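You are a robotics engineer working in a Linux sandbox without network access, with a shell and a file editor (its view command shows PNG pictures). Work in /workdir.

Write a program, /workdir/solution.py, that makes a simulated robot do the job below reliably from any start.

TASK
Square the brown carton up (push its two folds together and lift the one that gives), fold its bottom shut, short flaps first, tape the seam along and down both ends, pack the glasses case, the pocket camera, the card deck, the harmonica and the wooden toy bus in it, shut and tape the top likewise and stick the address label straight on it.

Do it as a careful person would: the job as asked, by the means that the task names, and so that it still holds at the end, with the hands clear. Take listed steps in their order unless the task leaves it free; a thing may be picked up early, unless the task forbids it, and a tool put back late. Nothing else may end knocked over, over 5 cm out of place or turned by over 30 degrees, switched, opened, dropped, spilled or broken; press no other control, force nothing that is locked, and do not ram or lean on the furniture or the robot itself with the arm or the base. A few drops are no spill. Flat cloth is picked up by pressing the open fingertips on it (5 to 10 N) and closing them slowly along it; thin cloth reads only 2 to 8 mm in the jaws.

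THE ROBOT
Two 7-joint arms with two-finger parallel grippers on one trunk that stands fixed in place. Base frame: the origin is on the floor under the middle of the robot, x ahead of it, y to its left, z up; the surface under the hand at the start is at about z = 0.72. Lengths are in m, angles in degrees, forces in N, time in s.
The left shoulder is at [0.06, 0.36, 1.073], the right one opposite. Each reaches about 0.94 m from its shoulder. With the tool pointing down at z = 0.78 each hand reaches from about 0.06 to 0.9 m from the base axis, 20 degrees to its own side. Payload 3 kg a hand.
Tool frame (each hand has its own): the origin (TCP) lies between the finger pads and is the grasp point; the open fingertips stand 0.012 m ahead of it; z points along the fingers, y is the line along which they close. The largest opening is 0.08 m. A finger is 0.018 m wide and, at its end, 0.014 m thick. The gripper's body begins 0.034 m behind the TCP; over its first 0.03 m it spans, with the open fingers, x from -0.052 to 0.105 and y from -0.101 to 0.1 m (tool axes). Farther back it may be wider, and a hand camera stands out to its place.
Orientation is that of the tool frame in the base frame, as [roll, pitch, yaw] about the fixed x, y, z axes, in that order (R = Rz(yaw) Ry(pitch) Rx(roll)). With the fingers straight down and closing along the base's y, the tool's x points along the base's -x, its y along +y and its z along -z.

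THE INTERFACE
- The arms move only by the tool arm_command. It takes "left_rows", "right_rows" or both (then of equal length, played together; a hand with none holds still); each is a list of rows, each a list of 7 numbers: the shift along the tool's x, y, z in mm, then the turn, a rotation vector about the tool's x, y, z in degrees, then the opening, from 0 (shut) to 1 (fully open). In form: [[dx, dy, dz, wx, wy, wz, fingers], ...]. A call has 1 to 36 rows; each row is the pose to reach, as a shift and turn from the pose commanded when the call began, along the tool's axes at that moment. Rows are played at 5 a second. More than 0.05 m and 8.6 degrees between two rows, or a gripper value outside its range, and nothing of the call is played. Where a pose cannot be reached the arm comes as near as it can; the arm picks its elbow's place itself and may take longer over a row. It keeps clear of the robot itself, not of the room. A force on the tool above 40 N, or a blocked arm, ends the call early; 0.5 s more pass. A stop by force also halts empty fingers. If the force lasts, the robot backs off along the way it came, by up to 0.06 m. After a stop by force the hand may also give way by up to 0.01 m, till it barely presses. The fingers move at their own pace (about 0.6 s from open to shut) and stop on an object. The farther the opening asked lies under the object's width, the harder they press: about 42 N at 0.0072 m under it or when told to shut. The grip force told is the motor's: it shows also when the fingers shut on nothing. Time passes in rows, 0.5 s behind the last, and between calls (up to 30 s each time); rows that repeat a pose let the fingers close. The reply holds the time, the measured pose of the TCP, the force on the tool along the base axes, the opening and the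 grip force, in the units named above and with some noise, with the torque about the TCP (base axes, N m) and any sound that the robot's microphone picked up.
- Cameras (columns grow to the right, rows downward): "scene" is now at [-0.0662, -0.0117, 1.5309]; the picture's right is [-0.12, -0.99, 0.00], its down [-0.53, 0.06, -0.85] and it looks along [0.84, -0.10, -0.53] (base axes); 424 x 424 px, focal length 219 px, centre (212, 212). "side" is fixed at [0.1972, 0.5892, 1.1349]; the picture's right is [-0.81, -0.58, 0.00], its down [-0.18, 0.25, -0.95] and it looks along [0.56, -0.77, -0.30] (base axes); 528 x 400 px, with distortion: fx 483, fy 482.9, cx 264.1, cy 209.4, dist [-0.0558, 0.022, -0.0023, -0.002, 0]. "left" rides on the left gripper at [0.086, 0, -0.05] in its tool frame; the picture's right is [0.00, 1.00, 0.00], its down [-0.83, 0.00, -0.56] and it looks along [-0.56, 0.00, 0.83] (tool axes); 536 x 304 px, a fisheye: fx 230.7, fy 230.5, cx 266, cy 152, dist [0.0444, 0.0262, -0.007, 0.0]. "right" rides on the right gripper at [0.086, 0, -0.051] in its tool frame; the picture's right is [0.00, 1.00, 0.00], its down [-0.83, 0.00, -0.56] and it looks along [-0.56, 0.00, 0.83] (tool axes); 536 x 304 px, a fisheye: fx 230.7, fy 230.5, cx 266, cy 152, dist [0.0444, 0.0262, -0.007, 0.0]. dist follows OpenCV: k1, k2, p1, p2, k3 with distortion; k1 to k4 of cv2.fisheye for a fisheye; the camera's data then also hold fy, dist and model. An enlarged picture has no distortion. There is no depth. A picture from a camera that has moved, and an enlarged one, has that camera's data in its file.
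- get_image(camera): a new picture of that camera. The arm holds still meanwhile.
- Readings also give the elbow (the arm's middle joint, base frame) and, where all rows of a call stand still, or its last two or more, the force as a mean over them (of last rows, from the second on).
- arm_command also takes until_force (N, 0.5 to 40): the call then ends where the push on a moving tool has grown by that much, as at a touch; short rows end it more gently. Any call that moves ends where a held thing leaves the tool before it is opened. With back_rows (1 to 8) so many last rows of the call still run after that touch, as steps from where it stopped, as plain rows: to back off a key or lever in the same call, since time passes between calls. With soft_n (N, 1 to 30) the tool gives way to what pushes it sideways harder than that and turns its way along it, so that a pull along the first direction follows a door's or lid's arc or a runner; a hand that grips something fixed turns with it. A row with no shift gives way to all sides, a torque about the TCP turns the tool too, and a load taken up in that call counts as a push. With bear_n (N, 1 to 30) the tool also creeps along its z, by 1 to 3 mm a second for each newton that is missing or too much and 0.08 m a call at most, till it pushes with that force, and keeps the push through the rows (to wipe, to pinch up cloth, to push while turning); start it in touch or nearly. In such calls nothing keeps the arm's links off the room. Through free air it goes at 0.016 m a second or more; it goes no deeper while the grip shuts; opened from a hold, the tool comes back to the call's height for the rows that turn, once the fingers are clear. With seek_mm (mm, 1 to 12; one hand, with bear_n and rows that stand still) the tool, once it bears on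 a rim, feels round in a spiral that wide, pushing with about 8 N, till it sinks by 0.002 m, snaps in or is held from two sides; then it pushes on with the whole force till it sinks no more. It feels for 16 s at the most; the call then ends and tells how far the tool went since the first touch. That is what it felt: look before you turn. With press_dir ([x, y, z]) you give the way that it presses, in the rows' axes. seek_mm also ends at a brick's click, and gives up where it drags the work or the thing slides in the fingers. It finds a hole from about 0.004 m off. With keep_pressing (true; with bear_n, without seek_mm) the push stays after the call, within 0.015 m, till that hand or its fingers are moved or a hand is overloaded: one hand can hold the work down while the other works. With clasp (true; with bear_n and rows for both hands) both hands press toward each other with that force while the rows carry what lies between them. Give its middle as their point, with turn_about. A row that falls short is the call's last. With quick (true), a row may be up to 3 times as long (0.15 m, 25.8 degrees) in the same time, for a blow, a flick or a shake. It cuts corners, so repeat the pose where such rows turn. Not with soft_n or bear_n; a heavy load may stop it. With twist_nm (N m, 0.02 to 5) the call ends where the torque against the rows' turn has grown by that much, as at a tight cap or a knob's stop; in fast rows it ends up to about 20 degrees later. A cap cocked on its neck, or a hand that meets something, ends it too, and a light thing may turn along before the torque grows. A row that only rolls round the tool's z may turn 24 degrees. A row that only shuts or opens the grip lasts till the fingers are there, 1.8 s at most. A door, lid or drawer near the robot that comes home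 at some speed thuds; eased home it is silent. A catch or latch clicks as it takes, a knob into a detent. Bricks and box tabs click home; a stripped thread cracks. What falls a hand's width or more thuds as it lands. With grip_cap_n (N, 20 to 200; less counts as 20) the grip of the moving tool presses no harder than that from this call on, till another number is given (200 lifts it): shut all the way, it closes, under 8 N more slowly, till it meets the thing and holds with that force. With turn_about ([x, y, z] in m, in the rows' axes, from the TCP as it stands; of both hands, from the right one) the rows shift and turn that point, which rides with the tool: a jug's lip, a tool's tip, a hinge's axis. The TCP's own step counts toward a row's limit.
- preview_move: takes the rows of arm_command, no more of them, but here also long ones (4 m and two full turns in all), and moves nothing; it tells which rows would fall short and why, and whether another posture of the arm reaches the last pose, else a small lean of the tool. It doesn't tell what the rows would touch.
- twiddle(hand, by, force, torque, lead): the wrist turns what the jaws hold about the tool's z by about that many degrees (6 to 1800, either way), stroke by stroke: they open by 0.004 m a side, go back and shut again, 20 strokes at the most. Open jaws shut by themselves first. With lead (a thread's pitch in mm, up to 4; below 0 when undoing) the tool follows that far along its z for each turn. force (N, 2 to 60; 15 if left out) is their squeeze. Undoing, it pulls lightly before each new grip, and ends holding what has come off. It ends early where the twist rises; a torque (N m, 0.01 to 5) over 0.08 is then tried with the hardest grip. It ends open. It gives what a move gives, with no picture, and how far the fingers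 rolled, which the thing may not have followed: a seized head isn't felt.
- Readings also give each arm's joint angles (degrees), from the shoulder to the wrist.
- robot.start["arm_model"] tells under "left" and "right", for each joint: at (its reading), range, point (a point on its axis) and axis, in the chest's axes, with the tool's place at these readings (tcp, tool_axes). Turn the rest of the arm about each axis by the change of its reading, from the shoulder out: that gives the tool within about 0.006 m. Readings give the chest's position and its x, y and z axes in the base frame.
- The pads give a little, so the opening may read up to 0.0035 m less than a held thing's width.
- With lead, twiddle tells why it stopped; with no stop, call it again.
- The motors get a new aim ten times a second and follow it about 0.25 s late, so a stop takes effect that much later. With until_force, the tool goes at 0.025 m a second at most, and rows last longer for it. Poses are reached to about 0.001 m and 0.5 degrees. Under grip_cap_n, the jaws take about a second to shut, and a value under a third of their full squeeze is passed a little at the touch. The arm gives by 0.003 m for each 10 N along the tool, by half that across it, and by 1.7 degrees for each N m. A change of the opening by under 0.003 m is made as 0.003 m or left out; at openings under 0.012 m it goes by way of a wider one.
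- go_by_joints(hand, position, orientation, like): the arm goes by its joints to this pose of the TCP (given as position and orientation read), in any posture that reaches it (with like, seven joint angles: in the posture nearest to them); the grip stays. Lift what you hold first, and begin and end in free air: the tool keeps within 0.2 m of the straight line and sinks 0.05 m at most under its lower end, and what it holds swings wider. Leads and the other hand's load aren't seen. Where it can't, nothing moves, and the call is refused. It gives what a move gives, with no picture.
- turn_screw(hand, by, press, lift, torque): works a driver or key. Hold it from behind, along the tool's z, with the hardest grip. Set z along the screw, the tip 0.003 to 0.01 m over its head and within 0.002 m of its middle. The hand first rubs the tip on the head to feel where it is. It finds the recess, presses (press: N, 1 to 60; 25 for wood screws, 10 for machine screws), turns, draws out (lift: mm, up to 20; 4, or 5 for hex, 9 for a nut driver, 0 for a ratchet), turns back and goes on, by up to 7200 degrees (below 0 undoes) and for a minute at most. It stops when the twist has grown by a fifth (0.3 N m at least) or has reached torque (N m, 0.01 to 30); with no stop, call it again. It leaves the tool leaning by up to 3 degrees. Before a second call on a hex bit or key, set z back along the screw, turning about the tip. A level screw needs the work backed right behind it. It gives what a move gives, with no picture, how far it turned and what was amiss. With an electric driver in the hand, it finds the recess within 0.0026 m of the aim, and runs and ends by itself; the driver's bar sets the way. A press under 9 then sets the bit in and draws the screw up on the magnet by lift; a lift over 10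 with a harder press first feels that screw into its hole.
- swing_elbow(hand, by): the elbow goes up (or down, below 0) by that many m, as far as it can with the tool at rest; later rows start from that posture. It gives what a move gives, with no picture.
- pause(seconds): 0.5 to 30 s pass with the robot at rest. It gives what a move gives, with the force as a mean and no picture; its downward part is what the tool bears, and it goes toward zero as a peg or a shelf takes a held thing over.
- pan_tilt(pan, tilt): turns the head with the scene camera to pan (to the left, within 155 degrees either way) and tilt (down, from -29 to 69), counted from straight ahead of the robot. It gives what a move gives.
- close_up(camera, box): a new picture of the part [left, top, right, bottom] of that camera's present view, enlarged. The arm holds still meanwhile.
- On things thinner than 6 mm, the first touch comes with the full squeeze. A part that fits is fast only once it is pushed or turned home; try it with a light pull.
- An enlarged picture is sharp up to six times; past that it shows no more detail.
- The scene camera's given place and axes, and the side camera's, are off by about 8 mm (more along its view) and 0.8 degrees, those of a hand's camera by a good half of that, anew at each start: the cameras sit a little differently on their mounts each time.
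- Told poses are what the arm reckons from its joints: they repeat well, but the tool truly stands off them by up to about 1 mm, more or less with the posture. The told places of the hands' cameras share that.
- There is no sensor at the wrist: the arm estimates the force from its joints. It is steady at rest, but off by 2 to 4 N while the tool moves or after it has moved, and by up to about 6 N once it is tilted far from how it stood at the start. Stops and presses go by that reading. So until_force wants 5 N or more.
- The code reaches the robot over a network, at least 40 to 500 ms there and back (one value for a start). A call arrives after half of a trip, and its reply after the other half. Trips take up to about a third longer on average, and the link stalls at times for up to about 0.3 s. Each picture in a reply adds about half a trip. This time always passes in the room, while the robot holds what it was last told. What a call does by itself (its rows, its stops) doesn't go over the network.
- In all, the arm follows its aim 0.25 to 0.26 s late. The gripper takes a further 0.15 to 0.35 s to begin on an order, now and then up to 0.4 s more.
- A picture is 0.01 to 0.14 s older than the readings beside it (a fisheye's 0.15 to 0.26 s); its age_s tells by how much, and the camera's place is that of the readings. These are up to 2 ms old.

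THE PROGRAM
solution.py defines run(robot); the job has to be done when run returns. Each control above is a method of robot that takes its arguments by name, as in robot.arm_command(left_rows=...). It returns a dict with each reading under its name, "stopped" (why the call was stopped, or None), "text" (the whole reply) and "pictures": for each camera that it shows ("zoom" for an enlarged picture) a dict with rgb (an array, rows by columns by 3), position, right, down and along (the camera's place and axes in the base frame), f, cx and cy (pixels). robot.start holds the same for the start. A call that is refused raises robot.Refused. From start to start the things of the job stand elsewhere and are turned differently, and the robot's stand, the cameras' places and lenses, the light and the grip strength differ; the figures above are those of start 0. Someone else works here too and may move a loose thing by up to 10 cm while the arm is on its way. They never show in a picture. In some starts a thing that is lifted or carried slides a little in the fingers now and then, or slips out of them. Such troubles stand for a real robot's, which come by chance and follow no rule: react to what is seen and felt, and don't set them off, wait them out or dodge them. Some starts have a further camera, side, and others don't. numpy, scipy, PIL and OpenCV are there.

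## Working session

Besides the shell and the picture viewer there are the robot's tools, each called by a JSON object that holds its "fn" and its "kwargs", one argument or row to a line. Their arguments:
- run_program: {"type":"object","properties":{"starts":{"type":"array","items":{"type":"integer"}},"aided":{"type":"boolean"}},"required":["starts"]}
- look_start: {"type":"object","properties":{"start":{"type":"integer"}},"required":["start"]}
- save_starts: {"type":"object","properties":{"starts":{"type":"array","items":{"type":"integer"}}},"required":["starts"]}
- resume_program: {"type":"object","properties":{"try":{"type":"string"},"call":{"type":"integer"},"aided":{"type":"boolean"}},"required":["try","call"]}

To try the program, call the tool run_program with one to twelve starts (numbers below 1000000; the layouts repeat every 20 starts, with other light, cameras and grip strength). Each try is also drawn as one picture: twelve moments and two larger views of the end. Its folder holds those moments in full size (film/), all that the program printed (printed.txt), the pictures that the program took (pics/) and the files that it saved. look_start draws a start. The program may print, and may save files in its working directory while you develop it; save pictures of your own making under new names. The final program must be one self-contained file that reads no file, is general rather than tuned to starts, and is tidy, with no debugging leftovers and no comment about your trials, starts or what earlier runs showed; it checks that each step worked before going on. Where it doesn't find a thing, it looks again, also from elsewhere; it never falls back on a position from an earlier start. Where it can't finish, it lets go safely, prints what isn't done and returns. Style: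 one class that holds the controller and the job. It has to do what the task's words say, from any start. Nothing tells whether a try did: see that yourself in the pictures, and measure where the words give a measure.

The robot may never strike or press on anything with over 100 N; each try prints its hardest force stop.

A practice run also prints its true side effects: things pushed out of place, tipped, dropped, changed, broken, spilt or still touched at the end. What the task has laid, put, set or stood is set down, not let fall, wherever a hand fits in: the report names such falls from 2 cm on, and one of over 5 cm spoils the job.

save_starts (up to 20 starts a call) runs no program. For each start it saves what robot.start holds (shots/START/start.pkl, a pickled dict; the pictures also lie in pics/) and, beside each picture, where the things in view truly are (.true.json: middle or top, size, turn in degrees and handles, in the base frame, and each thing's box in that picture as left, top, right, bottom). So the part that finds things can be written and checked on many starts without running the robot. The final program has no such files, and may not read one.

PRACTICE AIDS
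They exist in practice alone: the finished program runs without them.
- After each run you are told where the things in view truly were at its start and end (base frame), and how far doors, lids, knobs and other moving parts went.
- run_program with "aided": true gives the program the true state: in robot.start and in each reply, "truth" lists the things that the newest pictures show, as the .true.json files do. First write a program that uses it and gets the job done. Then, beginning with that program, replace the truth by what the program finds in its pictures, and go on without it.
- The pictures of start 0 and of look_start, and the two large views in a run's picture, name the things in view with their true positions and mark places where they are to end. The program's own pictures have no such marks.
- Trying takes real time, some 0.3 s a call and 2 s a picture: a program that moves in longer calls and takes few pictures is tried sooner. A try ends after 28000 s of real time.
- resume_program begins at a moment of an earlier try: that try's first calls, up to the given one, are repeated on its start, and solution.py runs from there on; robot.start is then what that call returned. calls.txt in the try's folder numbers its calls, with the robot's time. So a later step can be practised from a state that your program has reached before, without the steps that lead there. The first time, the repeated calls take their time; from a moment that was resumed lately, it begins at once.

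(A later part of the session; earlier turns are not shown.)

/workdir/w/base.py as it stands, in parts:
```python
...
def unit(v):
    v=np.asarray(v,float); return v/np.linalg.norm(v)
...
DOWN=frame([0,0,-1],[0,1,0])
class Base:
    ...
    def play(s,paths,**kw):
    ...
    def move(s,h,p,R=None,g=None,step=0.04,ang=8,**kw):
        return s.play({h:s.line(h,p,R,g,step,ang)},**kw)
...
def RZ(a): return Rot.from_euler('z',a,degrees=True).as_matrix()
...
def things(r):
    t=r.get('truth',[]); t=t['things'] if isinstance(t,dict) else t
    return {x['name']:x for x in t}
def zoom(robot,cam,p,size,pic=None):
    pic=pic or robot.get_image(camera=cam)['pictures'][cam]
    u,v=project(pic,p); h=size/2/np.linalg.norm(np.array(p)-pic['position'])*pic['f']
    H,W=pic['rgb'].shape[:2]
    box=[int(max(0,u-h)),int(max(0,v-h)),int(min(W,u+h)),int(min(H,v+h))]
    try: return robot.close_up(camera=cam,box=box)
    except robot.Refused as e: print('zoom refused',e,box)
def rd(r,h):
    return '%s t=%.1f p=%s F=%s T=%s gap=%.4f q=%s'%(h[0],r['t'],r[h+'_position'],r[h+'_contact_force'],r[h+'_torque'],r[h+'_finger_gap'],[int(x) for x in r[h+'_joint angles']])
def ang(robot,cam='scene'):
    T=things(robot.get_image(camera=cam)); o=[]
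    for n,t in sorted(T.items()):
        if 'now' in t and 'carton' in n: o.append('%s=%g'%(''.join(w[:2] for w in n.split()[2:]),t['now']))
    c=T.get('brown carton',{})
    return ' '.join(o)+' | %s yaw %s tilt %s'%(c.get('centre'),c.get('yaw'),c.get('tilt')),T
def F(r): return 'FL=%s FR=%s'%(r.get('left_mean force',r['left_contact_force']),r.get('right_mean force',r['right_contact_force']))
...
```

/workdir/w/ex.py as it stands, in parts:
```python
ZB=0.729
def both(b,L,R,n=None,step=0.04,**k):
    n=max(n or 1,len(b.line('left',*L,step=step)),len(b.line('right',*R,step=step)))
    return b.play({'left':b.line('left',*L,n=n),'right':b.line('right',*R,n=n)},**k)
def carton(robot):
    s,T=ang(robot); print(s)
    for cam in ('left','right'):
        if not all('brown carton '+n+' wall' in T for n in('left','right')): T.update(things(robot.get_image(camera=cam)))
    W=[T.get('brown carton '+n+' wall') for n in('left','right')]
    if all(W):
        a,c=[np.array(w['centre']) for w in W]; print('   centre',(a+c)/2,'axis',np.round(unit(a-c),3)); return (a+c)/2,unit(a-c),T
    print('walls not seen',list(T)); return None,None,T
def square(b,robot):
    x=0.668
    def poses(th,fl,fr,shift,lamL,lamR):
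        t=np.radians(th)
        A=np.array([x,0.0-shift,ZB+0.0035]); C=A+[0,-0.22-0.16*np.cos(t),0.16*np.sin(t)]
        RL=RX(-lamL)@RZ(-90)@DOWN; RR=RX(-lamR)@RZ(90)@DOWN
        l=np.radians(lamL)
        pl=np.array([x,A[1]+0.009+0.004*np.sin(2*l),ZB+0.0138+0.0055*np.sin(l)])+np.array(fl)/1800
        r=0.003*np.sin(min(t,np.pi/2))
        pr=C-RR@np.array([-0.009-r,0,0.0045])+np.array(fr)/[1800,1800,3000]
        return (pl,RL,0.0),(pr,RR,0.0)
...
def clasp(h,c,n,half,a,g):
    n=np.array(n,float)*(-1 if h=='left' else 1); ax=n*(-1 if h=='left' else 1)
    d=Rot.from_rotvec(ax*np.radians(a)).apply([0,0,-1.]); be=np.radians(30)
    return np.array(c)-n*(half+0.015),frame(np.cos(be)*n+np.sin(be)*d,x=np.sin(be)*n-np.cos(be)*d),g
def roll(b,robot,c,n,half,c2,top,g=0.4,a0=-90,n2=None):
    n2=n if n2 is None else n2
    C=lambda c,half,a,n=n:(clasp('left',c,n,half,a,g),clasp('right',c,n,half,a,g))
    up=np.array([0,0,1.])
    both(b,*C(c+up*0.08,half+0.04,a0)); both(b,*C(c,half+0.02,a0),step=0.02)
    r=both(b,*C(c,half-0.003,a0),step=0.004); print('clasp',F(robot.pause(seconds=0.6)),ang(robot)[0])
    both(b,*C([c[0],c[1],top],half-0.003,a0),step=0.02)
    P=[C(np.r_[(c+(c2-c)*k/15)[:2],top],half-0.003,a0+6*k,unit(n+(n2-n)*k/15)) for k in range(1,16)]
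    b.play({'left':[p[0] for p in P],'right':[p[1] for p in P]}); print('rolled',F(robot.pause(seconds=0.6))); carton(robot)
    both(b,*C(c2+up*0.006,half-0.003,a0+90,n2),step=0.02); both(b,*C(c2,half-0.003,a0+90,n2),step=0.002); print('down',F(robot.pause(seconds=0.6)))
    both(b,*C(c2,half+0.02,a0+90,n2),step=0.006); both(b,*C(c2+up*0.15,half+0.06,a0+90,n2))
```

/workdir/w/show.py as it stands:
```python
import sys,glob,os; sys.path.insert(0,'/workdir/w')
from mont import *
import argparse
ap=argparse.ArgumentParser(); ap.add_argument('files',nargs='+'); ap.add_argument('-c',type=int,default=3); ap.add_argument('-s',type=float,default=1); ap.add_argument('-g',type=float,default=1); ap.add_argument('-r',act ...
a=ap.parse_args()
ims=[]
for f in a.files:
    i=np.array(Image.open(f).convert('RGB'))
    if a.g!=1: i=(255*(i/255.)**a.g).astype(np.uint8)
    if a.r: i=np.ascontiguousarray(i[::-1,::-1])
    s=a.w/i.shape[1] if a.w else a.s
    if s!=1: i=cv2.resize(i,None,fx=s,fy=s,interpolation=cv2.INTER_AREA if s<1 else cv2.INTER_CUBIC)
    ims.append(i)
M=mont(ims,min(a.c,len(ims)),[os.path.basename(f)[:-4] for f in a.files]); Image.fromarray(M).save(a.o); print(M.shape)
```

View /workdir/w/v.png

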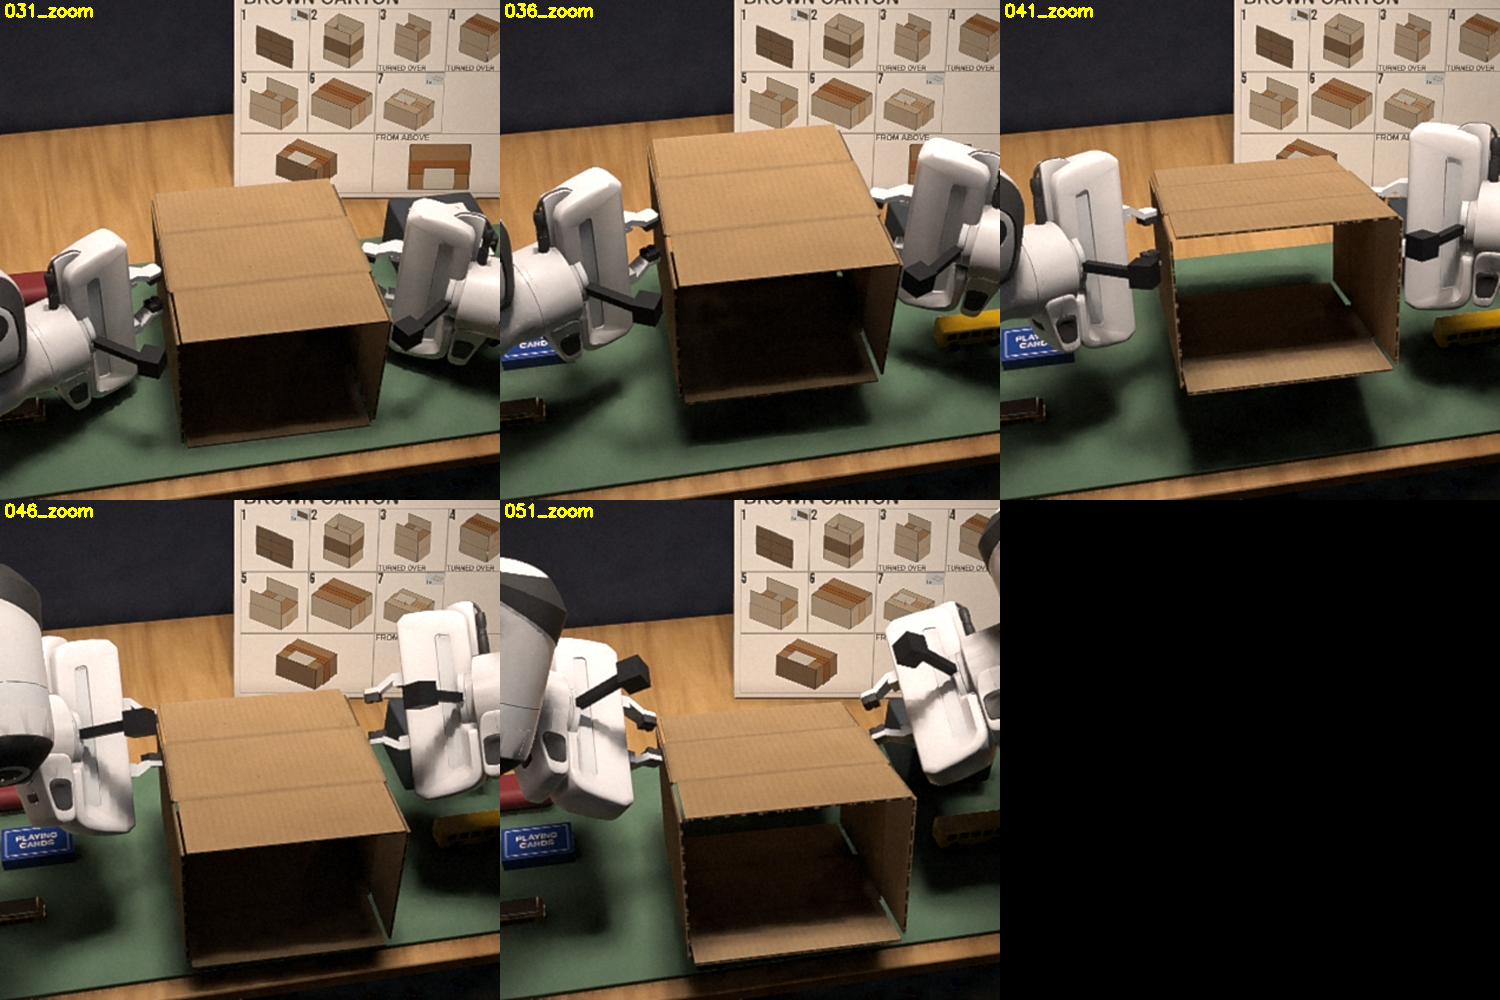

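```bash
cd /workdir
sed -i 's/half-0.003/half-0.0065/g' w/ex.py; cat >> w/ex.py <<'EOF'
def dump(T):
    for k,t in T.items():
        if 'carton' in k and 'centre' in t: print(k[13:],t.get('centre'),t.get('pivot'),t.get('now'))
EOF
cat w/base.py w/ex.py > solution.py; cat >> solution.py <<'EOF'
def run(robot):
    b=Base(robot)
    c,n,T=carton(robot); n=unit([n[0],n[1],0])
    roll(b,robot,np.array([c[0],c[1],0.835]),n,0.1135,np.array([0.68+0.0225,-0.13,ZB+0.131]),0.92,g=1.0,a0=-50,n2=np.array([0,1.,0]))
    both(b,([0.6,0.15,1.1],DOWN,0.0),([0.64,-0.36,1.1],DOWN,0.5))
    c,n,T=carton(robot); dump(T)
    zoom(robot,'scene',[0.66,-0.13,0.86],0.45)
    # yaw
    n=unit([n[0],n[1],0]); psi0=np.degrees(np.arctan2(n[1],n[0]))-90
    def pin(psi,z,g,cc=c): return np.array([cc[0],cc[1],z])+RZ(psi)@[0,-0.112,0],RZ(psi)@DOWN,g
    b.move('right',*pin(psi0,1.04,0.4)); b.move('right',*pin(psi0,0.98,0.4),step=0.02); r=b.play({'right':[pin(psi0,0.98,0.0)]*5},grip_cap_n=20); print(rd(r,'right'))
    b.move('right',*pin(psi0,0.982,0.0))
    c2=np.array([0.68,-0.12,0])
    b.play({'right':[pin(psi0+(-90-psi0)*k/18,0.982,0.0,c+(c2-c)*k/18) for k in range(1,19)]})
    b.move('right',*pin(-90,0.98,0.0,c2)); b.play({'right':[pin(-90,0.98,0.3,c2)]*4}); b.move('right',*pin(-90,1.05,0.3,c2))
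    b.move('right',[0.6,-0.33,1.1])
    c,n,T=carton(robot); dump(T)
    zoom(robot,'scene',[0.66,-0.13,0.86],0.45)
EOF
```

```text
(no output)
```

{"fn": "resume_program", "kwargs": {
  "try": "018_start1",
  "call": 12,
  "aided": true
}}

```text
start 1: the program ran to its end; ended at 104 s after 33 calls; force stops 0; side effects: none; picture: runs/020_start1/film.png
truly, at the start (base frame, m): brown carton middle [0.705, -0.11, 0.731], turned -90.0 degrees; glasses case middle [0.87, 0.12, 0.746], turned -90.0 degrees; brown carton inside top [0.66, -0.11, 0.812], turned -90.0 degrees; pocket camera middle [0.77, 0.195, 0.743], turned -90.0 degrees; card deck middle [0.77, 0.074, 0.738], turned -90.0 degrees; harmonica middle [0.66, 0.12, 0.739], turned -90.0 degrees; wooden toy bus middle [0.695, -0.465, 0.746], turned -90.0 degrees; address label middle [0.825, -0.475, 0.804], turned -90.0 degrees; brown carton back bottom flap middle [0.614, -0.27, 0.74], turned to 0.0 degrees (shut 90.0, open 0.0); brown carton front bottom flap middle [0.614, -0.11, 0.731], turned to 0.0 degrees (shut 90.0, open 0.0); brown carton left bottom flap middle [0.618, -0.08, 0.737], turned to 0.0 degrees (shut 90.0, open 0.0); brown carton back wall middle [0.705, -0.27, 0.74], turned to 178.0 degrees (shut 90.0, open 0.0); brown carton left wall middle [0.705, -0.08, 0.737], turned to 2.0 degrees (shut 90.0, open 0.0); green work board middle [0.735, -0.21, 0.724], turned -90.0 degrees; brown carton back top flap middle [0.796, -0.27, 0.74], turned to 0.0 degrees (shut 90.0, open 0.0); brown carton left top flap middle [0.792, -0.08, 0.737], turned to 0.0 degrees (shut 90.0, open 0.0)
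truly, at the end (base frame, m): brown carton middle [0.638, -0.158, 0.731], turned -87.0 degrees; glasses case middle [0.87, 0.12, 0.746], turned -90.0 degrees; brown carton inside top [0.594, -0.161, 0.812], turned -87.0 degrees; pocket camera middle [0.77, 0.195, 0.743], turned -90.0 degrees; card deck middle [0.77, 0.074, 0.738], turned -90.0 degrees; harmonica middle [0.66, 0.12, 0.739], turned -90.0 degrees; wooden toy bus middle [0.695, -0.465, 0.746], turned -90.0 degrees; address label middle [0.825, -0.475, 0.804], turned -90.0 degrees; brown carton back bottom flap middle [0.547, -0.163, 0.894], turned to 0.4 degrees (shut 90.0, open 0.0); brown carton back wall middle [0.638, -0.158, 0.894], turned to 90.1 degrees (shut 90.0, open 0.0); brown carton right bottom flap middle [0.557, -0.275, 0.812], turned to 0.0 degrees (shut 90.0, open 0.0); brown carton right wall middle [0.644, -0.27, 0.813], turned to 89.9 degrees (shut 90.0, open 0.0); brown carton back top flap middle [0.729, -0.153, 0.894], turned to 0.2 degrees (shut 90.0, open 0.0); brown carton right top flap middle [0.731, -0.264, 0.812], turned to 1.5 degrees (shut 90.0, open 0.0); brown carton left wall middle [0.632, -0.047, 0.813], turned to 89.9 degrees (shut 90.0, open 0.0); brown carton left bottom flap middle [0.545, -0.051, 0.813], turned to 0.0 degrees (shut 90.0, open 0.0)
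truly, parts that move: brown carton back bottom flap turns from 90 (shut) to 0 (open) degrees: 0 at the start, 0 to 0.4 on the way, 0.4 at the end; brown carton front bottom flap turns from 90 (shut) to 0 (open) degrees: 0 at the start, 0 to 0.1 on the way, 0 at the end; brown carton left bottom flap turns from 90 (shut) to 0 (open) degrees: 0 at the start, 0 to 0 on the way, 0 at the end; brown carton back wall turns from 90 (shut) to 0 (open) degrees: 178 at the start, 46.2 to 178 on the way, 90.1 at the end; brown carton left wall turns from 90 (shut) to 0 (open) degrees: 2 at the start, 2 to 133.8 on the way, 89.9 at the end; brown carton back top flap turns from 90 (shut) to 0 (open) degrees: 0 at the start, 0 to 0.2 on the way, 0.2 at the end; brown carton left top flap turns from 90 (shut) to 0 (open) degrees: 0 at the start, -0.2 to 2.8 on the way, 1.3 at the end; brown carton front top flap turns from 90 (shut) to 0 (open) degrees: 0 at the start, 0 to 0 on the way, -0 at the end
babofl=0.4 batofl=0.2 bawa=90.6 frbofl=0 lebofl=0 letofl=-0.2 lewa=89.4 ribofl=0 | [0.709, -0.196, 0.731] yaw -91.0 tilt 0
   centre [ 0.709 -0.197  0.813] axis [0.018 1.    0.   ]
clasp FL=[-0.87, 11.07, 0.52] FR=[2.41, -10.95, -0.95] bawa=90.2 lebofl=0 letofl=-0.2 lewa=89.8 ribofl=0 ritofl=0 riwa=89.8 | [0.709, -0.197, 0.731] yaw -91.0 tilt 0
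rolled FL=[-2.64, 4.5, 11.56] FR=[-0.25, -6.11, 11.93]
batofl=0.2 bawa=81.3 lebofl=0 letofl=2.7 lewa=98.7 ribofl=0 ritofl=1.4 riwa=98.7 | [0.641, -0.151, 0.756] yaw -91.0 tilt 14
   centre [ 0.662  -0.1385  0.8345] axis [ 0.018  1.    -0.004]
down FL=[-6.87, 9.42, 21.96] FR=[3.19, -13.27, 3.74]
babofl=0.4 batofl=0.2 bawa=90.1 lebofl=0 lewa=89.9 ribofl=0 ritofl=1.5 riwa=89.9 | [0.638, -0.158, 0.731] yaw -87.0 tilt 0
   centre [ 0.638  -0.1585  0.813 ] axis [-0.054  0.999  0.   ]
 [0.638, -0.158, 0.731] None None
back wall [0.638, -0.158, 0.894] [0.644, -0.268, 0.892] 90.1
back bottom flap [0.547, -0.163, 0.894] [0.588, -0.161, 0.894] 0.4
right wall [0.644, -0.27, 0.813] [0.644, -0.268, 0.732] 89.9
back top flap [0.729, -0.153, 0.894] [0.689, -0.156, 0.894] 0.2
right bottom flap [0.557, -0.275, 0.812] [0.597, -0.272, 0.812] 0.0
right top flap [0.731, -0.264, 0.812] [0.691, -0.267, 0.812] 1.5
left wall [0.632, -0.047, 0.813] [0.632, -0.048, 0.893] 89.9
left bottom flap [0.545, -0.051, 0.813] [0.585, -0.049, 0.813] 0.0
r t=92.9 p=[0.6432, -0.2699, 0.9801] F=[0.7, -0.4, 1.6] T=[-0.04, 0.12, 0.16] gap=0.0000 q=[16, 13, -8, 115, 2, 51, 3]
babofl=0.4 batofl=0.2 bawa=90.1 lebofl=0 lewa=89.9 ribofl=0 ritofl=1.5 riwa=89.9 | [0.638, -0.158, 0.731] yaw -87.0 tilt 0
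   centre [ 0.638  -0.1585  0.813 ] axis [-0.054  0.999  0.   ]
 [0.638, -0.158, 0.731] None None
back bottom flap [0.547, -0.163, 0.894] [0.588, -0.161, 0.894] 0.4
back wall [0.638, -0.158, 0.894] [0.644, -0.268, 0.892] 90.1
right bottom flap [0.557, -0.275, 0.812] [0.597, -0.272, 0.812] 0.0
right wall [0.644, -0.27, 0.813] [0.644, -0.268, 0.732] 89.9
back top flap [0.729, -0.153, 0.894] [0.689, -0.156, 0.894] 0.2
right top flap [0.731, -0.264, 0.812] [0.691, -0.267, 0.812] 1.5
left wall [0.632, -0.047, 0.813] [0.632, -0.048, 0.893] 89.9
left bottom flap [0.545, -0.051, 0.813] [0.585, -0.049, 0.813] 0.0
```

```bash
cd /workdir; cut -c1-220 runs/020_start1/printed.txt | head -22; tail -2 runs/020_start1/calls.txt; python w/show.py runs/020_start1/pics/*zoom.png -c 3 -w 500
```

```text
babofl=0.4 batofl=0.2 bawa=90.6 frbofl=0 lebofl=0 letofl=-0.2 lewa=89.4 ribofl=0 | [0.709, -0.196, 0.731] yaw -91.0 tilt 0
   centre [ 0.709 -0.197  0.813] axis [0.018 1.    0.   ]
clasp FL=[-0.87, 11.07, 0.52] FR=[2.41, -10.95, -0.95] bawa=90.2 lebofl=0 letofl=-0.2 lewa=89.8 ribofl=0 ritofl=0 riwa=89.8 | [0.709, -0.197, 0.731] yaw -91.0 tilt 0
rolled FL=[-2.64, 4.5, 11.56] FR=[-0.25, -6.11, 11.93]
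batofl=0.2 bawa=81.3 lebofl=0 letofl=2.7 lewa=98.7 ribofl=0 ritofl=1.4 riwa=98.7 | [0.641, -0.151, 0.756] yaw -91.0 tilt 14
   centre [ 0.662  -0.1385  0.8345] axis [ 0.018  1.    -0.004]
down FL=[-6.87, 9.42, 21.96] FR=[3.19, -13.27, 3.74]
babofl=0.4 batofl=0.2 bawa=90.1 lebofl=0 lewa=89.9 ribofl=0 ritofl=1.5 riwa=89.9 | [0.638, -0.158, 0.731] yaw -87.0 tilt 0
   centre [ 0.638  -0.1585  0.813 ] axis [-0.054  0.999  0.   ]
 [0.638, -0.158, 0.731] None None
back wall [0.638, -0.158, 0.894] [0.644, -0.268, 0.892] 90.1
back bottom flap [0.547, -0.163, 0.894] [0.588, -0.161, 0.894] 0.4
right wall [0.644, -0.27, 0.813] [0.644, -0.268, 0.732] 89.9
back top flap [0.729, -0.153, 0.894] [0.689, -0.156, 0.894] 0.2
right bottom flap [0.557, -0.275, 0.812] [0.597, -0.272, 0.812] 0.0
right top flap [0.731, -0.264, 0.812] [0.691, -0.267, 0.812] 1.5
left wall [0.632, -0.047, 0.813] [0.632, -0.048, 0.893] 89.9
left bottom flap [0.545, -0.051, 0.813] [0.585, -0.049, 0.813] 0.0
r t=92.9 p=[0.6432, -0.2699, 0.9801] F=[0.7, -0.4, 1.6] T=[-0.04, 0.12, 0.16] gap=0.0000 q=[16, 13, -8, 115, 2, 51, 3]
babofl=0.4 batofl=0.2 bawa=90.1 lebofl=0 lewa=89.9 ribofl=0 ritofl=1.5 riwa=89.9 | [0.638, -0.158, 0.731] yaw -87.0 tilt 0
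   centre [ 0.638  -0.1585  0.813 ] axis [-0.054  0.999  0.   ]
 [0.638, -0.158, 0.731] None None
44 103.6 s get_image
45 103.7 s close_up
(500, 1000, 3)
```

View /workdir/w/v.png

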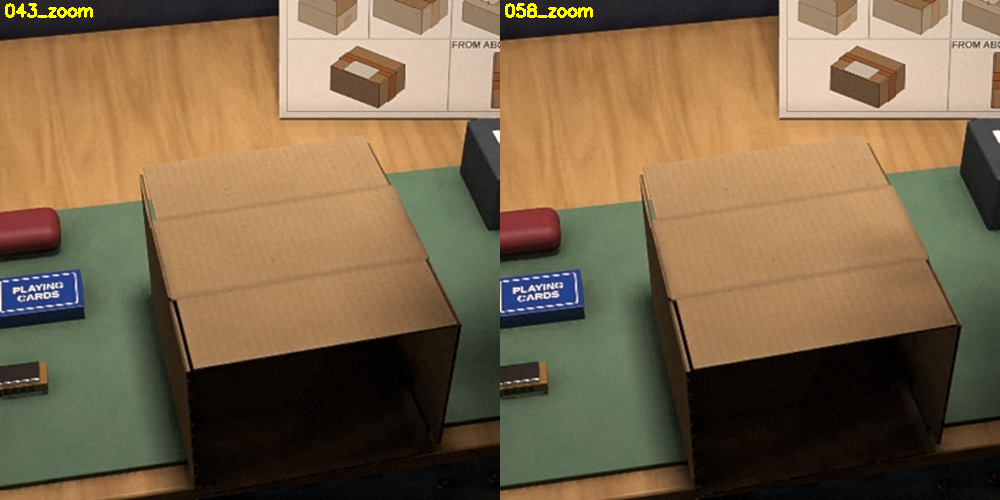

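```bash
cd /workdir; sed -n 13,27p runs/020_start1/calls.txt; cat w/base.py w/ex.py > solution.py; cat >> solution.py <<'EOF'
def run(robot):
    b=Base(robot)
    c=np.array([0.709,-0.197,0.835]); n=unit([0.018,1,0]); half=0.1135; g=1.0; a0=-50
    C=lambda c,half,a,n=n:(clasp('left',c,n,half,a,g),clasp('right',c,n,half,a,g))
    for h,p in zip(('left','right'),C(c,half-0.0065,a0)): b.P[h],b.R[h],b.g[h]=p
    def st(tag,z=False):
        r=robot.pause(seconds=0.5)
        E=[np.round(Rot.from_matrix(Rot.from_euler('xyz',r[h+'_orientation'],degrees=True).as_matrix()@b.R[h].T).as_rotvec(degrees=True),1) for h in('left','right')]
        print(tag,F(r),'d=%.4f'%(r['left_position'][1]-r['right_position'][1]),*E,r['left_finger_gap'],ang(robot)[0].split('wa=')[-1])
        if z: zoom(robot,'scene',[0.7,-0.18,0.9],0.55)
    st('clasp')
    both(b,*C([c[0],c[1],0.92],half-0.0065,a0),step=0.02); st('up')
    for a in range(-40,41,10):
        both(b,*C([c[0],c[1],0.92],half-0.0065,a),n=4); st(a,a in(-20,10,40))
EOF
```

```text
13 60.1 s get_image
14 60.3 s get_image
15 60.4 s get_image
16 64.7 s arm_command
17 66.3 s arm_command
18 68.3 s arm_command
19 69.5 s pause
20 69.6 s get_image
21 71.3 s arm_command
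22 74.9 s arm_command
23 76.1 s pause
24 76.2 s get_image
25 77.5 s arm_command
26 78.9 s arm_command
27 80.1 s pause
```

{"fn": "resume_program", "kwargs": {
  "try": "020_start1",
  "call": 20,
  "aided": true
}}

```text
start 1: the program ran to its end; ended at 99 s after 38 calls; force stops 0; side effects: parcel left top is still touched; parcel right top is still touched; picture: runs/021_start1/film.png
truly, at the start (base frame, m): brown carton middle [0.705, -0.11, 0.731], turned -90.0 degrees; glasses case middle [0.87, 0.12, 0.746], turned -90.0 degrees; brown carton inside top [0.66, -0.11, 0.812], turned -90.0 degrees; pocket camera middle [0.77, 0.195, 0.743], turned -90.0 degrees; card deck middle [0.77, 0.074, 0.738], turned -90.0 degrees; harmonica middle [0.66, 0.12, 0.739], turned -90.0 degrees; wooden toy bus middle [0.695, -0.465, 0.746], turned -90.0 degrees; address label middle [0.825, -0.475, 0.804], turned -90.0 degrees; brown carton back bottom flap middle [0.614, -0.27, 0.74], turned to 0.0 degrees (shut 90.0, open 0.0); brown carton front bottom flap middle [0.614, -0.11, 0.731], turned to 0.0 degrees (shut 90.0, open 0.0); brown carton left bottom flap middle [0.618, -0.08, 0.737], turned to 0.0 degrees (shut 90.0, open 0.0); brown carton back wall middle [0.705, -0.27, 0.74], turned to 178.0 degrees (shut 90.0, open 0.0); brown carton left wall middle [0.705, -0.08, 0.737], turned to 2.0 degrees (shut 90.0, open 0.0); green work board middle [0.735, -0.21, 0.724], turned -90.0 degrees; brown carton back top flap middle [0.796, -0.27, 0.74], turned to 0.0 degrees (shut 90.0, open 0.0); brown carton left top flap middle [0.792, -0.08, 0.737], turned to 0.0 degrees (shut 90.0, open 0.0)
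truly, at the end (base frame, m): brown carton middle [0.641, -0.192, 0.762], turned -90.0 degrees; glasses case middle [0.87, 0.12, 0.746], turned -90.0 degrees; brown carton inside top [0.623, -0.191, 0.854], turned -90.0 degrees; pocket camera middle [0.77, 0.195, 0.743], turned -90.0 degrees; card deck middle [0.77, 0.074, 0.738], turned -90.0 degrees; harmonica middle [0.66, 0.12, 0.739], turned -90.0 degrees; wooden toy bus middle [0.695, -0.465, 0.746], turned -90.0 degrees; address label middle [0.825, -0.475, 0.804], turned -90.0 degrees; brown carton right wall middle [0.665, -0.306, 0.84], turned to 88.3 degrees (shut 90.0, open 0.0); brown carton left wall middle [0.667, -0.082, 0.84], turned to 88.3 degrees (shut 90.0, open 0.0); brown carton left top flap middle [0.75, -0.084, 0.814], turned to 2.2 degrees (shut 90.0, open 0.0); brown carton right top flap middle [0.748, -0.305, 0.814], turned to 2.1 degrees (shut 90.0, open 0.0); brown carton back wall middle [0.69, -0.196, 0.918], turned to 91.7 degrees (shut 90.0, open 0.0); brown carton right bottom flap middle [0.581, -0.305, 0.866], turned to 0.0 degrees (shut 90.0, open 0.0); brown carton left bottom flap middle [0.583, -0.081, 0.866], turned to 0.0 degrees (shut 90.0, open 0.0); brown carton back top flap middle [0.777, -0.197, 0.891], turned to 0.2 degrees (shut 90.0, open 0.0)
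truly, parts that move: brown carton back bottom flap turns from 90 (shut) to 0 (open) degrees: 0 at the start, 0 to 0.4 on the way, 0.4 at the end; brown carton front bottom flap turns from 90 (shut) to 0 (open) degrees: 0 at the start, 0 to 0 on the way, 0 at the end; brown carton left bottom flap turns from 90 (shut) to 0 (open) degrees: 0 at the start, 0 to 0 on the way, 0 at the end; brown carton back wall turns from 90 (shut) to 0 (open) degrees: 178 at the start, 89.9 to 178 on the way, 91.7 at the end; brown carton left wall turns from 90 (shut) to 0 (open) degrees: 2 at the start, 2 to 90.1 on the way, 88.3 at the end; brown carton back top flap turns from 90 (shut) to 0 (open) degrees: 0 at the start, 0 to 0.2 on the way, 0.2 at the end; brown carton left top flap turns from 90 (shut) to 0 (open) degrees: 0 at the start, -0.2 to 2.2 on the way, 2.2 at the end; brown carton right bottom flap turns from 90 (shut) to 0 (open) degrees: 0 at the start, 0 to 0 on the way, 0 at the end
clasp FL=[-0.89, 11.14, 0.51] FR=[2.41, -10.96, -0.95] d=0.2565 [ 0.  -0.   0.3] [-0.4  0.1 -0.2] 0.08 89.8 | [0.709, -0.197, 0.731] yaw -91.0 tilt 0
up FL=[0.15, 8.57, -0.29] FR=[2.87, -9.1, -2.7] d=0.2551 [ 0.5 -0.  -0.1] [-0.8  0.1  0.2] 0.08 90 | [0.709, -0.197, 0.731] yaw -91.0 tilt 0
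-40 FL=[-1.01, 8.45, 1.21] FR=[1.19, -10.16, 0.43] d=0.2544 [ 0.3 -0.2 -0.3] [-0.6  0.2  0.4] 0.08 90.1 | [0.708, -0.197, 0.731] yaw -91.0 tilt 0
-30 FL=[-0.81, 8.28, 0.15] FR=[2.13, -8.18, 0.42] d=0.2545 [ 0.3 -0.4 -0.3] [-0.3  0.1  0.4] 0.08 90 | [0.696, -0.196, 0.736] yaw -91.0 tilt 3
-20 FL=[-0.3, 8.37, 1.33] FR=[2.33, -9.56, -0.19] d=0.2542 [ 0.3  0.  -0.3] [-0.3 -0.   0.9] 0.08 89.9 | [0.685, -0.196, 0.742] yaw -91.0 tilt 6
-10 FL=[0.27, 8.89, 0.43] FR=[1.35, -9.78, -0.85] d=0.2543 [ 0.2 -0.2 -0.4] [-0.4  0.1  0.6] 0.08 89.4 | [0.675, -0.195, 0.748] yaw -91.0 tilt 9
0 FL=[-0.3, 7.48, 0.59] FR=[2.0, -10.04, -0.55] d=0.2542 [ 0.2 -0.2 -0.7] [-0.1  0.1  0.4] 0.08 89.1 | [0.664, -0.193, 0.756] yaw -91.0 tilt 12
10 FL=[-0.06, 7.64, -0.12] FR=[2.94, -9.74, 0.16] d=0.2543 [ 0.1 -0.1 -0.5] [-0.  -0.   0.7] 0.08 89.1 | [0.654, -0.193, 0.765] yaw -91.0 tilt 16
20 FL=[-0.48, 6.83, 1.19] FR=[1.9, -9.4, -1.22] d=0.2530 [-0.1 -0.1 -0.2] [0.2 0.  0.7] 0.08 88.1 | [0.645, -0.191, 0.772] yaw -91.0 tilt 20
30 FL=[-0.06, 3.7, 4.73] FR=[0.72, -5.54, 4.92] d=0.2491 [-0.1 -0.8  0.4] [-0.1 -0.3 -0.2] 0.0796 88.3 | [0.642, -0.191, 0.766] yaw -91.0 tilt 19
40 FL=[-2.41, 3.68, 13.14] FR=[0.6, -7.0, 12.31] d=0.2493 [-0.3 -1.3  0.5] [-0.1 -1.1 -0. ] 0.0788 88.3 | [0.641, -0.192, 0.762] yaw -90.0 tilt 17
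```

```bash
cd /workdir; python w/show.py runs/021_start1/pics/*zoom.png -c 3 -w 500
```

```text
(500, 1500, 3)
```

View /workdir/w/v.png

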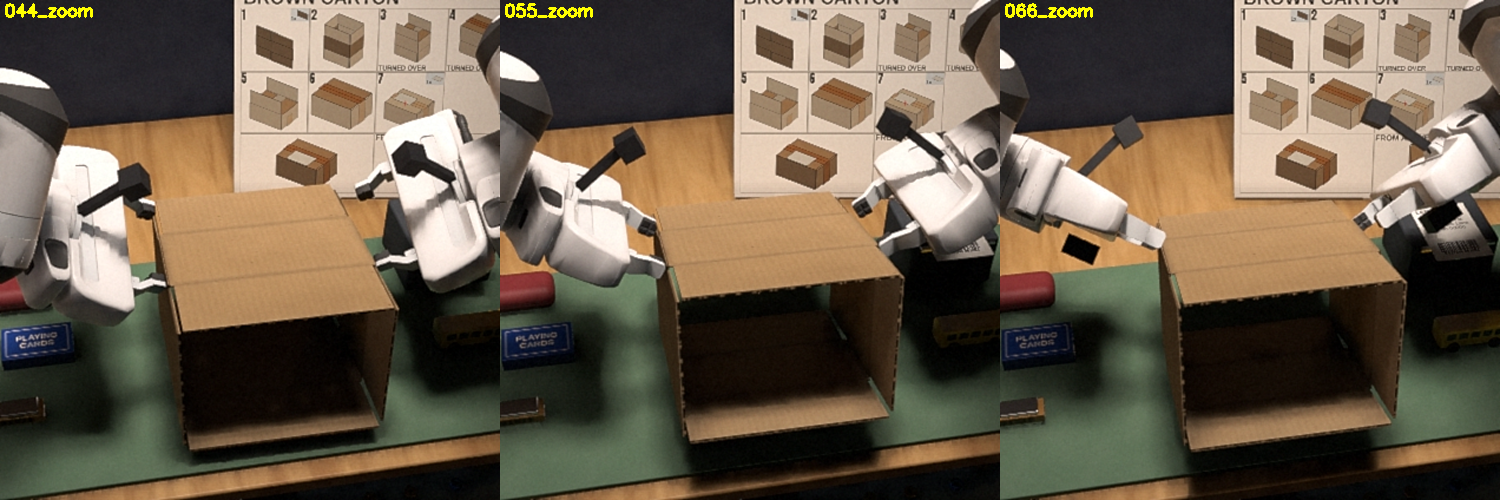

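```bash
cd /workdir; python - <<'EOF'
s=open('w/ex.py').read()
s=s.replace('''    x=0.668
    def poses(th,fl,fr,shift,lamL,lamR):''','''    x=0.668; T0=things(robot.get_image(camera='scene'))['brown carton']; M=RZ(T0['yaw']+90); O=np.array([*T0['centre'][:2],0]); print('start',T0)
    def poses(*a): return [(O+M@(p-[0.705,-0.11,0]),M@R,g) for p,R,g in poses0(*a)]
    def poses0(th,fl,fr,shift,lamL,lamR):''')
open('w/ex.py','w').write(s)
EOF
cat w/base.py w/ex.py > solution.py; cat >> solution.py <<'EOF'
def run(robot):
    b=Base(robot); robot.pan_tilt(pan=-10,tilt=45)
    square(b,robot)
    b.move('right',[0.62,-0.42,1.05],DOWN)
    c,n,T=carton(robot); n=unit([n[0],n[1],0])
    c=np.array([c[0],c[1],0.835]); half=0.1135; g=1.0; a0=-50
    C=lambda c,half,a,n=n:(clasp('left',c,n,half,a,g),clasp('right',c,n,half,a,g))
    both(b,*C(c+[0,0,0.08],half+0.04,a0)); both(b,*C(c,half+0.02,a0),step=0.02); both(b,*C(c,half-0.0065,a0),step=0.004)
    def st(tag):
        r=robot.pause(seconds=0.5); print(tag,F(r),ang(robot)[0].split('wa=')[-1])
    st('clasp')
    for z in (0.845,0.86,0.89,0.92):
        both(b,*C([c[0],c[1],z],half-0.0065,a0),step=0.01); st(z)
    for a in (-20,10,40):
        both(b,*C([c[0],c[1],0.92],half-0.0065,a)); st(a)
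EOF
```

```text
(no output)
```

{"fn": "run_program", "kwargs": {
  "starts": [21,2],
  "aided": true
}}

```text
start 21: the program crashed; ended at 15 s after 8 calls; force stops 1, the hardest at 40 N; side effects: parcel board is still touched; parcel back is still touched; parcel left is still touched; picture: runs/022_start21/film.png
truly, at the start (base frame, m): brown carton middle [0.705, -0.11, 0.731], turned -90.0 degrees; glasses case middle [0.87, 0.12, 0.746], turned -90.0 degrees; brown carton inside top [0.66, -0.11, 0.812], turned -90.0 degrees; pocket camera middle [0.77, 0.195, 0.743], turned -90.0 degrees; card deck middle [0.77, 0.074, 0.738], turned -90.0 degrees; harmonica middle [0.66, 0.12, 0.739], turned -90.0 degrees; wooden toy bus middle [0.695, -0.465, 0.746], turned -90.0 degrees; address label middle [0.825, -0.475, 0.804], turned -90.0 degrees; top bedroom chest drawer middle [0.15, -0.771, 1.037], slid to 0.0 (shut 0.0, open 0.313); brown carton left bottom flap middle [0.618, -0.08, 0.737], turned to 0.0 degrees (shut 90.0, open 0.0); brown carton left wall middle [0.705, -0.08, 0.737], turned to 2.0 degrees (shut 90.0, open 0.0); second bedroom chest drawer middle [0.15, -0.771, 0.816], slid to 0.0 (shut 0.0, open 0.313); small soap dish middle [0.785, 0.43, 0.732], turned -90.0 degrees; brown carton front bottom flap middle [0.614, -0.11, 0.731], turned to 0.0 degrees (shut 90.0, open 0.0); brown carton left top flap middle [0.792, -0.08, 0.737], turned to 0.0 degrees (shut 90.0, open 0.0); shampoo bottle middle [0.89, 0.435, 0.764], turned -90.0 degrees
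truly, at the end (base frame, m): brown carton middle [0.707, -0.177, 0.732], turned -90.0 degrees; glasses case middle [0.87, 0.12, 0.746], turned -90.0 degrees; brown carton inside top [0.664, -0.178, 0.814], turned -90.0 degrees; pocket camera middle [0.77, 0.195, 0.743], turned -90.0 degrees; card deck middle [0.77, 0.074, 0.738], turned -90.0 degrees; harmonica middle [0.66, 0.12, 0.739], turned -90.0 degrees; wooden toy bus middle [0.695, -0.465, 0.746], turned -90.0 degrees; address label middle [0.825, -0.475, 0.804], turned -90.0 degrees; brown carton left wall middle [0.709, -0.11, 0.802], turned to 56.8 degrees (shut 90.0, open 0.0); brown carton left bottom flap middle [0.621, -0.109, 0.803], turned to 0.0 degrees (shut 90.0, open 0.0); brown carton right wall middle [0.707, -0.333, 0.799], turned to 56.8 degrees (shut 90.0, open 0.0); brown carton right bottom flap middle [0.619, -0.332, 0.8], turned to -0.0 degrees (shut 90.0, open 0.0); brown carton back wall middle [0.708, -0.266, 0.869], turned to 123.2 degrees (shut 90.0, open 0.0); brown carton back bottom flap middle [0.617, -0.265, 0.87], turned to 0.0 degrees (shut 90.0, open 0.0); brown carton front bottom flap middle [0.616, -0.177, 0.733], turned to 0.0 degrees (shut 90.0, open 0.0); brown carton left top flap middle [0.796, -0.111, 0.801], turned to 0.0 degrees (shut 90.0, open 0.0)
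truly, parts that move: top bedroom chest drawer slides from 0 (shut) to 313 (open) mm: 0 at the start, 0 to 0 on the way, 0 at the end; brown carton left bottom flap turns from 90 (shut) to 0 (open) degrees: 0 at the start, 0 to 0 on the way, 0 at the end; brown carton left wall turns from 90 (shut) to 0 (open) degrees: 2 at the start, 2 to 56.9 on the way, 56.8 at the end; second bedroom chest drawer slides from 0 (shut) to 313 (open) mm: 0 at the start, 0 to 0 on the way, 0 at the end; brown carton front bottom flap turns from 90 (shut) to 0 (open) degrees: 0 at the start, 0 to 0 on the way, 0 at the end; brown carton left top flap turns from 90 (shut) to 0 (open) degrees: 0 at the start, 0 to 0 on the way, 0 at the end; brown carton right wall turns from 90 (shut) to 0 (open) degrees: 2 at the start, 2 to 56.9 on the way, 56.8 at the end; brown carton right bottom flap turns from 90 (shut) to 0 (open) degrees: -0 at the start, -0 to -0 on the way, -0 at the end
start {'name': 'brown carton', 'centre': [0.705, -0.11, 0.731], 'size': [0.22, 0.101, 0.004], 'yaw': -90.0, 'tilt': 0, 'foot_top_z': [0.729, 0.732]}
NOTE stopped in row 28 (left hand): the force on the tool passed its limit at 40 N (the readings are from after the stop); the commanded pose is now the measured one
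FL=[1.6, 2.5, -2.0] FR=[-0.9, -1.9, 1.2] babofl=0 bawa=123.1 frbofl=0 lebofl=0 letofl=0 lewa=56.9 ribofl=-0 riwa=56.9 | [0.705, -0.176, 0.733] yaw -90.0 tilt 1
Traceback (most recent call last):
  File "solution.py", line 143, in run
    square(b,robot)
    ~~~~~~^^^^^^^^^
  File "solution.py", line 119, in square
    r=b.play({'left':PL,'right':PR}); print(F(r),ang(robot)[0])
  File "solution.py", line 32, in play
    s.last=s.r.arm_command(**{h+'_rows':s.rows(h,p[i:i+36]) for h,p in paths.items()},**kw)
           ~~~~~~~~~~~~~~~^^^^^^^^^^^^^^^^^^^^^^^^^^^^^^^^^^^^^^^^^^^^^^^^^^^^^^^^^^^^^^^^^
Refused: row 1 steps farther than a row can; nothing moved

start 2: the program ran to its end; ended at 92 s after 40 calls; force stops 0; side effects: parcel left top is still touched; parcel right top is still touched; picture: runs/022_start2/film.png
truly, at the start (base frame, m): brown carton middle [0.711, -0.132, 0.731], turned -91.0 degrees; glasses case middle [0.881, 0.093, 0.746], turned -91.0 degrees; brown carton inside top [0.666, -0.131, 0.812], turned -91.0 degrees; pocket camera middle [0.783, 0.171, 0.743], turned -91.0 degrees; card deck middle [0.78, 0.05, 0.738], turned -91.0 degrees; harmonica middle [0.671, 0.099, 0.739], turned -91.0 degrees; wooden toy bus middle [0.692, -0.487, 0.746], turned -91.0 degrees; address label middle [0.821, -0.5, 0.804], turned -91.0 degrees; brown carton back bottom flap middle [0.615, -0.29, 0.74], turned to 0.0 degrees (shut 90.0, open 0.0); brown carton right bottom flap middle [0.619, -0.32, 0.734], turned to -0.0 degrees (shut 90.0, open 0.0); brown carton back wall middle [0.707, -0.292, 0.74], turned to 178.0 degrees (shut 90.0, open 0.0); brown carton left bottom flap middle [0.624, -0.1, 0.737], turned to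 0.0 degrees (shut 90.0, open 0.0); brown carton front bottom flap middle [0.619, -0.13, 0.731], turned to 0.0 degrees (shut 90.0, open 0.0); brown carton left wall middle [0.711, -0.102, 0.737], turned to 2.0 degrees (shut 90.0, open 0.0); green work board middle [0.738, -0.233, 0.724], turned -91.0 degrees; brown carton back top flap middle [0.798, -0.294, 0.74], turned to 0.0 degrees (shut 90.0, open 0.0)
truly, at the end (base frame, m): brown carton middle [0.652, -0.213, 0.747], turned -91.0 degrees; glasses case middle [0.881, 0.093, 0.746], turned -91.0 degrees; brown carton inside top [0.623, -0.212, 0.836], turned -91.0 degrees; pocket camera middle [0.783, 0.171, 0.743], turned -91.0 degrees; card deck middle [0.78, 0.05, 0.738], turned -91.0 degrees; harmonica middle [0.672, 0.099, 0.739], turned -91.0 degrees; wooden toy bus middle [0.692, -0.487, 0.746], turned -91.0 degrees; address label middle [0.822, -0.5, 0.804], turned -91.0 degrees; brown carton right wall middle [0.665, -0.328, 0.828], turned to 87.6 degrees (shut 90.0, open 0.0); brown carton left wall middle [0.669, -0.105, 0.828], turned to 87.6 degrees (shut 90.0, open 0.0); brown carton left top flap middle [0.754, -0.107, 0.812], turned to 2.2 degrees (shut 90.0, open 0.0); brown carton right top flap middle [0.751, -0.328, 0.812], turned to 2.3 degrees (shut 90.0, open 0.0); brown carton back wall middle [0.681, -0.22, 0.908], turned to 92.4 degrees (shut 90.0, open 0.0); brown carton back top flap middle [0.771, -0.221, 0.891], turned to 0.2 degrees (shut 90.0, open 0.0); brown carton right bottom flap middle [0.579, -0.327, 0.843], turned to 0.0 degrees (shut 90.0, open 0.0); brown carton left bottom flap middle [0.583, -0.103, 0.843], turned to 0.1 degrees (shut 90.0, open 0.0)
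truly, parts that move: brown carton back bottom flap turns from 90 (shut) to 0 (open) degrees: 0 at the start, 0 to 0.3 on the way, 0.3 at the end; brown carton right bottom flap turns from 90 (shut) to 0 (open) degrees: -0 at the start, -0 to -0 on the way, 0 at the end; brown carton back wall turns from 90 (shut) to 0 (open) degrees: 178 at the start, 45.7 to 178 on the way, 92.4 at the end; brown carton left bottom flap turns from 90 (shut) to 0 (open) degrees: 0 at the start, 0 to 0.1 on the way, 0.1 at the end; brown carton front bottom flap turns from 90 (shut) to 0 (open) degrees: 0 at the start, 0 to 0.2 on the way, 0.2 at the end; brown carton left wall turns from 90 (shut) to 0 (open) degrees: 2 at the start, 2 to 134.3 on the way, 87.6 at the end; brown carton back top flap turns from 90 (shut) to 0 (open) degrees: 0 at the start, 0 to 0.2 on the way, 0.2 at the end; brown carton left top flap turns from 90 (shut) to 0 (open) degrees: 0 at the start, -0.2 to 2.2 on the way, 2.2 at the end
start {'name': 'brown carton', 'centre': [0.711, -0.132, 0.731], 'size': [0.22, 0.101, 0.004], 'yaw': -91.0, 'tilt': 0, 'foot_top_z': [0.729, 0.732]}
FL=[2.5, 7.6, -2.6] FR=[1.7, -6.4, 8.3] babofl=0 bawa=91.3 frbofl=0 lebofl=0 letofl=0 lewa=88.7 ribofl=-0 riwa=88.7 | [0.71, -0.226, 0.736] yaw -91.0 tilt 3
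FL=[2.4, 0.8, -1.4] FR=[1.2, 1.3, 1.4] babofl=0.3 bawa=45.8 frbofl=0.2 lewa=134.2 ribofl=0 ritofl=0 riwa=134.2 | [0.711, -0.221, 0.731] yaw -91.0 tilt 0
FL=[2.36, 0.92, -1.58] FR=[0.88, 0.89, 0.66]
babofl=0.3 batofl=0.2 bawa=89.9 lebofl=0.1 letofl=-0.2 lewa=90.1 ribofl=0 riwa=90.1 | [0.711, -0.22, 0.731] yaw -91.0 tilt 0
   centre [ 0.711 -0.22   0.813] axis [0.027 1.    0.   ]
clasp FL=[2.37, 13.92, 1.72] FR=[1.18, -11.83, -2.49] 89.8 | [0.711, -0.22, 0.731] yaw -92.0 tilt 0
0.845 FL=[1.73, 12.81, 0.97] FR=[1.95, -11.13, -1.73] 89.8 | [0.711, -0.22, 0.731] yaw -92.0 tilt 0
0.86 FL=[1.31, 14.33, 1.31] FR=[0.83, -11.85, -0.5] 89.9 | [0.711, -0.22, 0.731] yaw -92.0 tilt 0
0.89 FL=[1.58, 12.65, 1.46] FR=[1.42, -11.75, -2.93] 90.1 | [0.711, -0.22, 0.731] yaw -91.0 tilt 0
0.92 FL=[2.7, 12.81, -0.51] FR=[1.57, -10.15, -0.28] 90 | [0.711, -0.22, 0.731] yaw -91.0 tilt 0
-20 FL=[2.57, 12.0, 0.69] FR=[1.53, -10.3, -2.13] 89.2 | [0.689, -0.217, 0.742] yaw -92.0 tilt 5
10 FL=[2.02, 12.38, 1.11] FR=[0.24, -10.38, -1.3] 89 | [0.665, -0.214, 0.762] yaw -90.0 tilt 14
40 FL=[1.09, 4.04, 11.48] FR=[-2.41, -6.11, 10.79] 87.6 | [0.652, -0.213, 0.747] yaw -91.0 tilt 10
```

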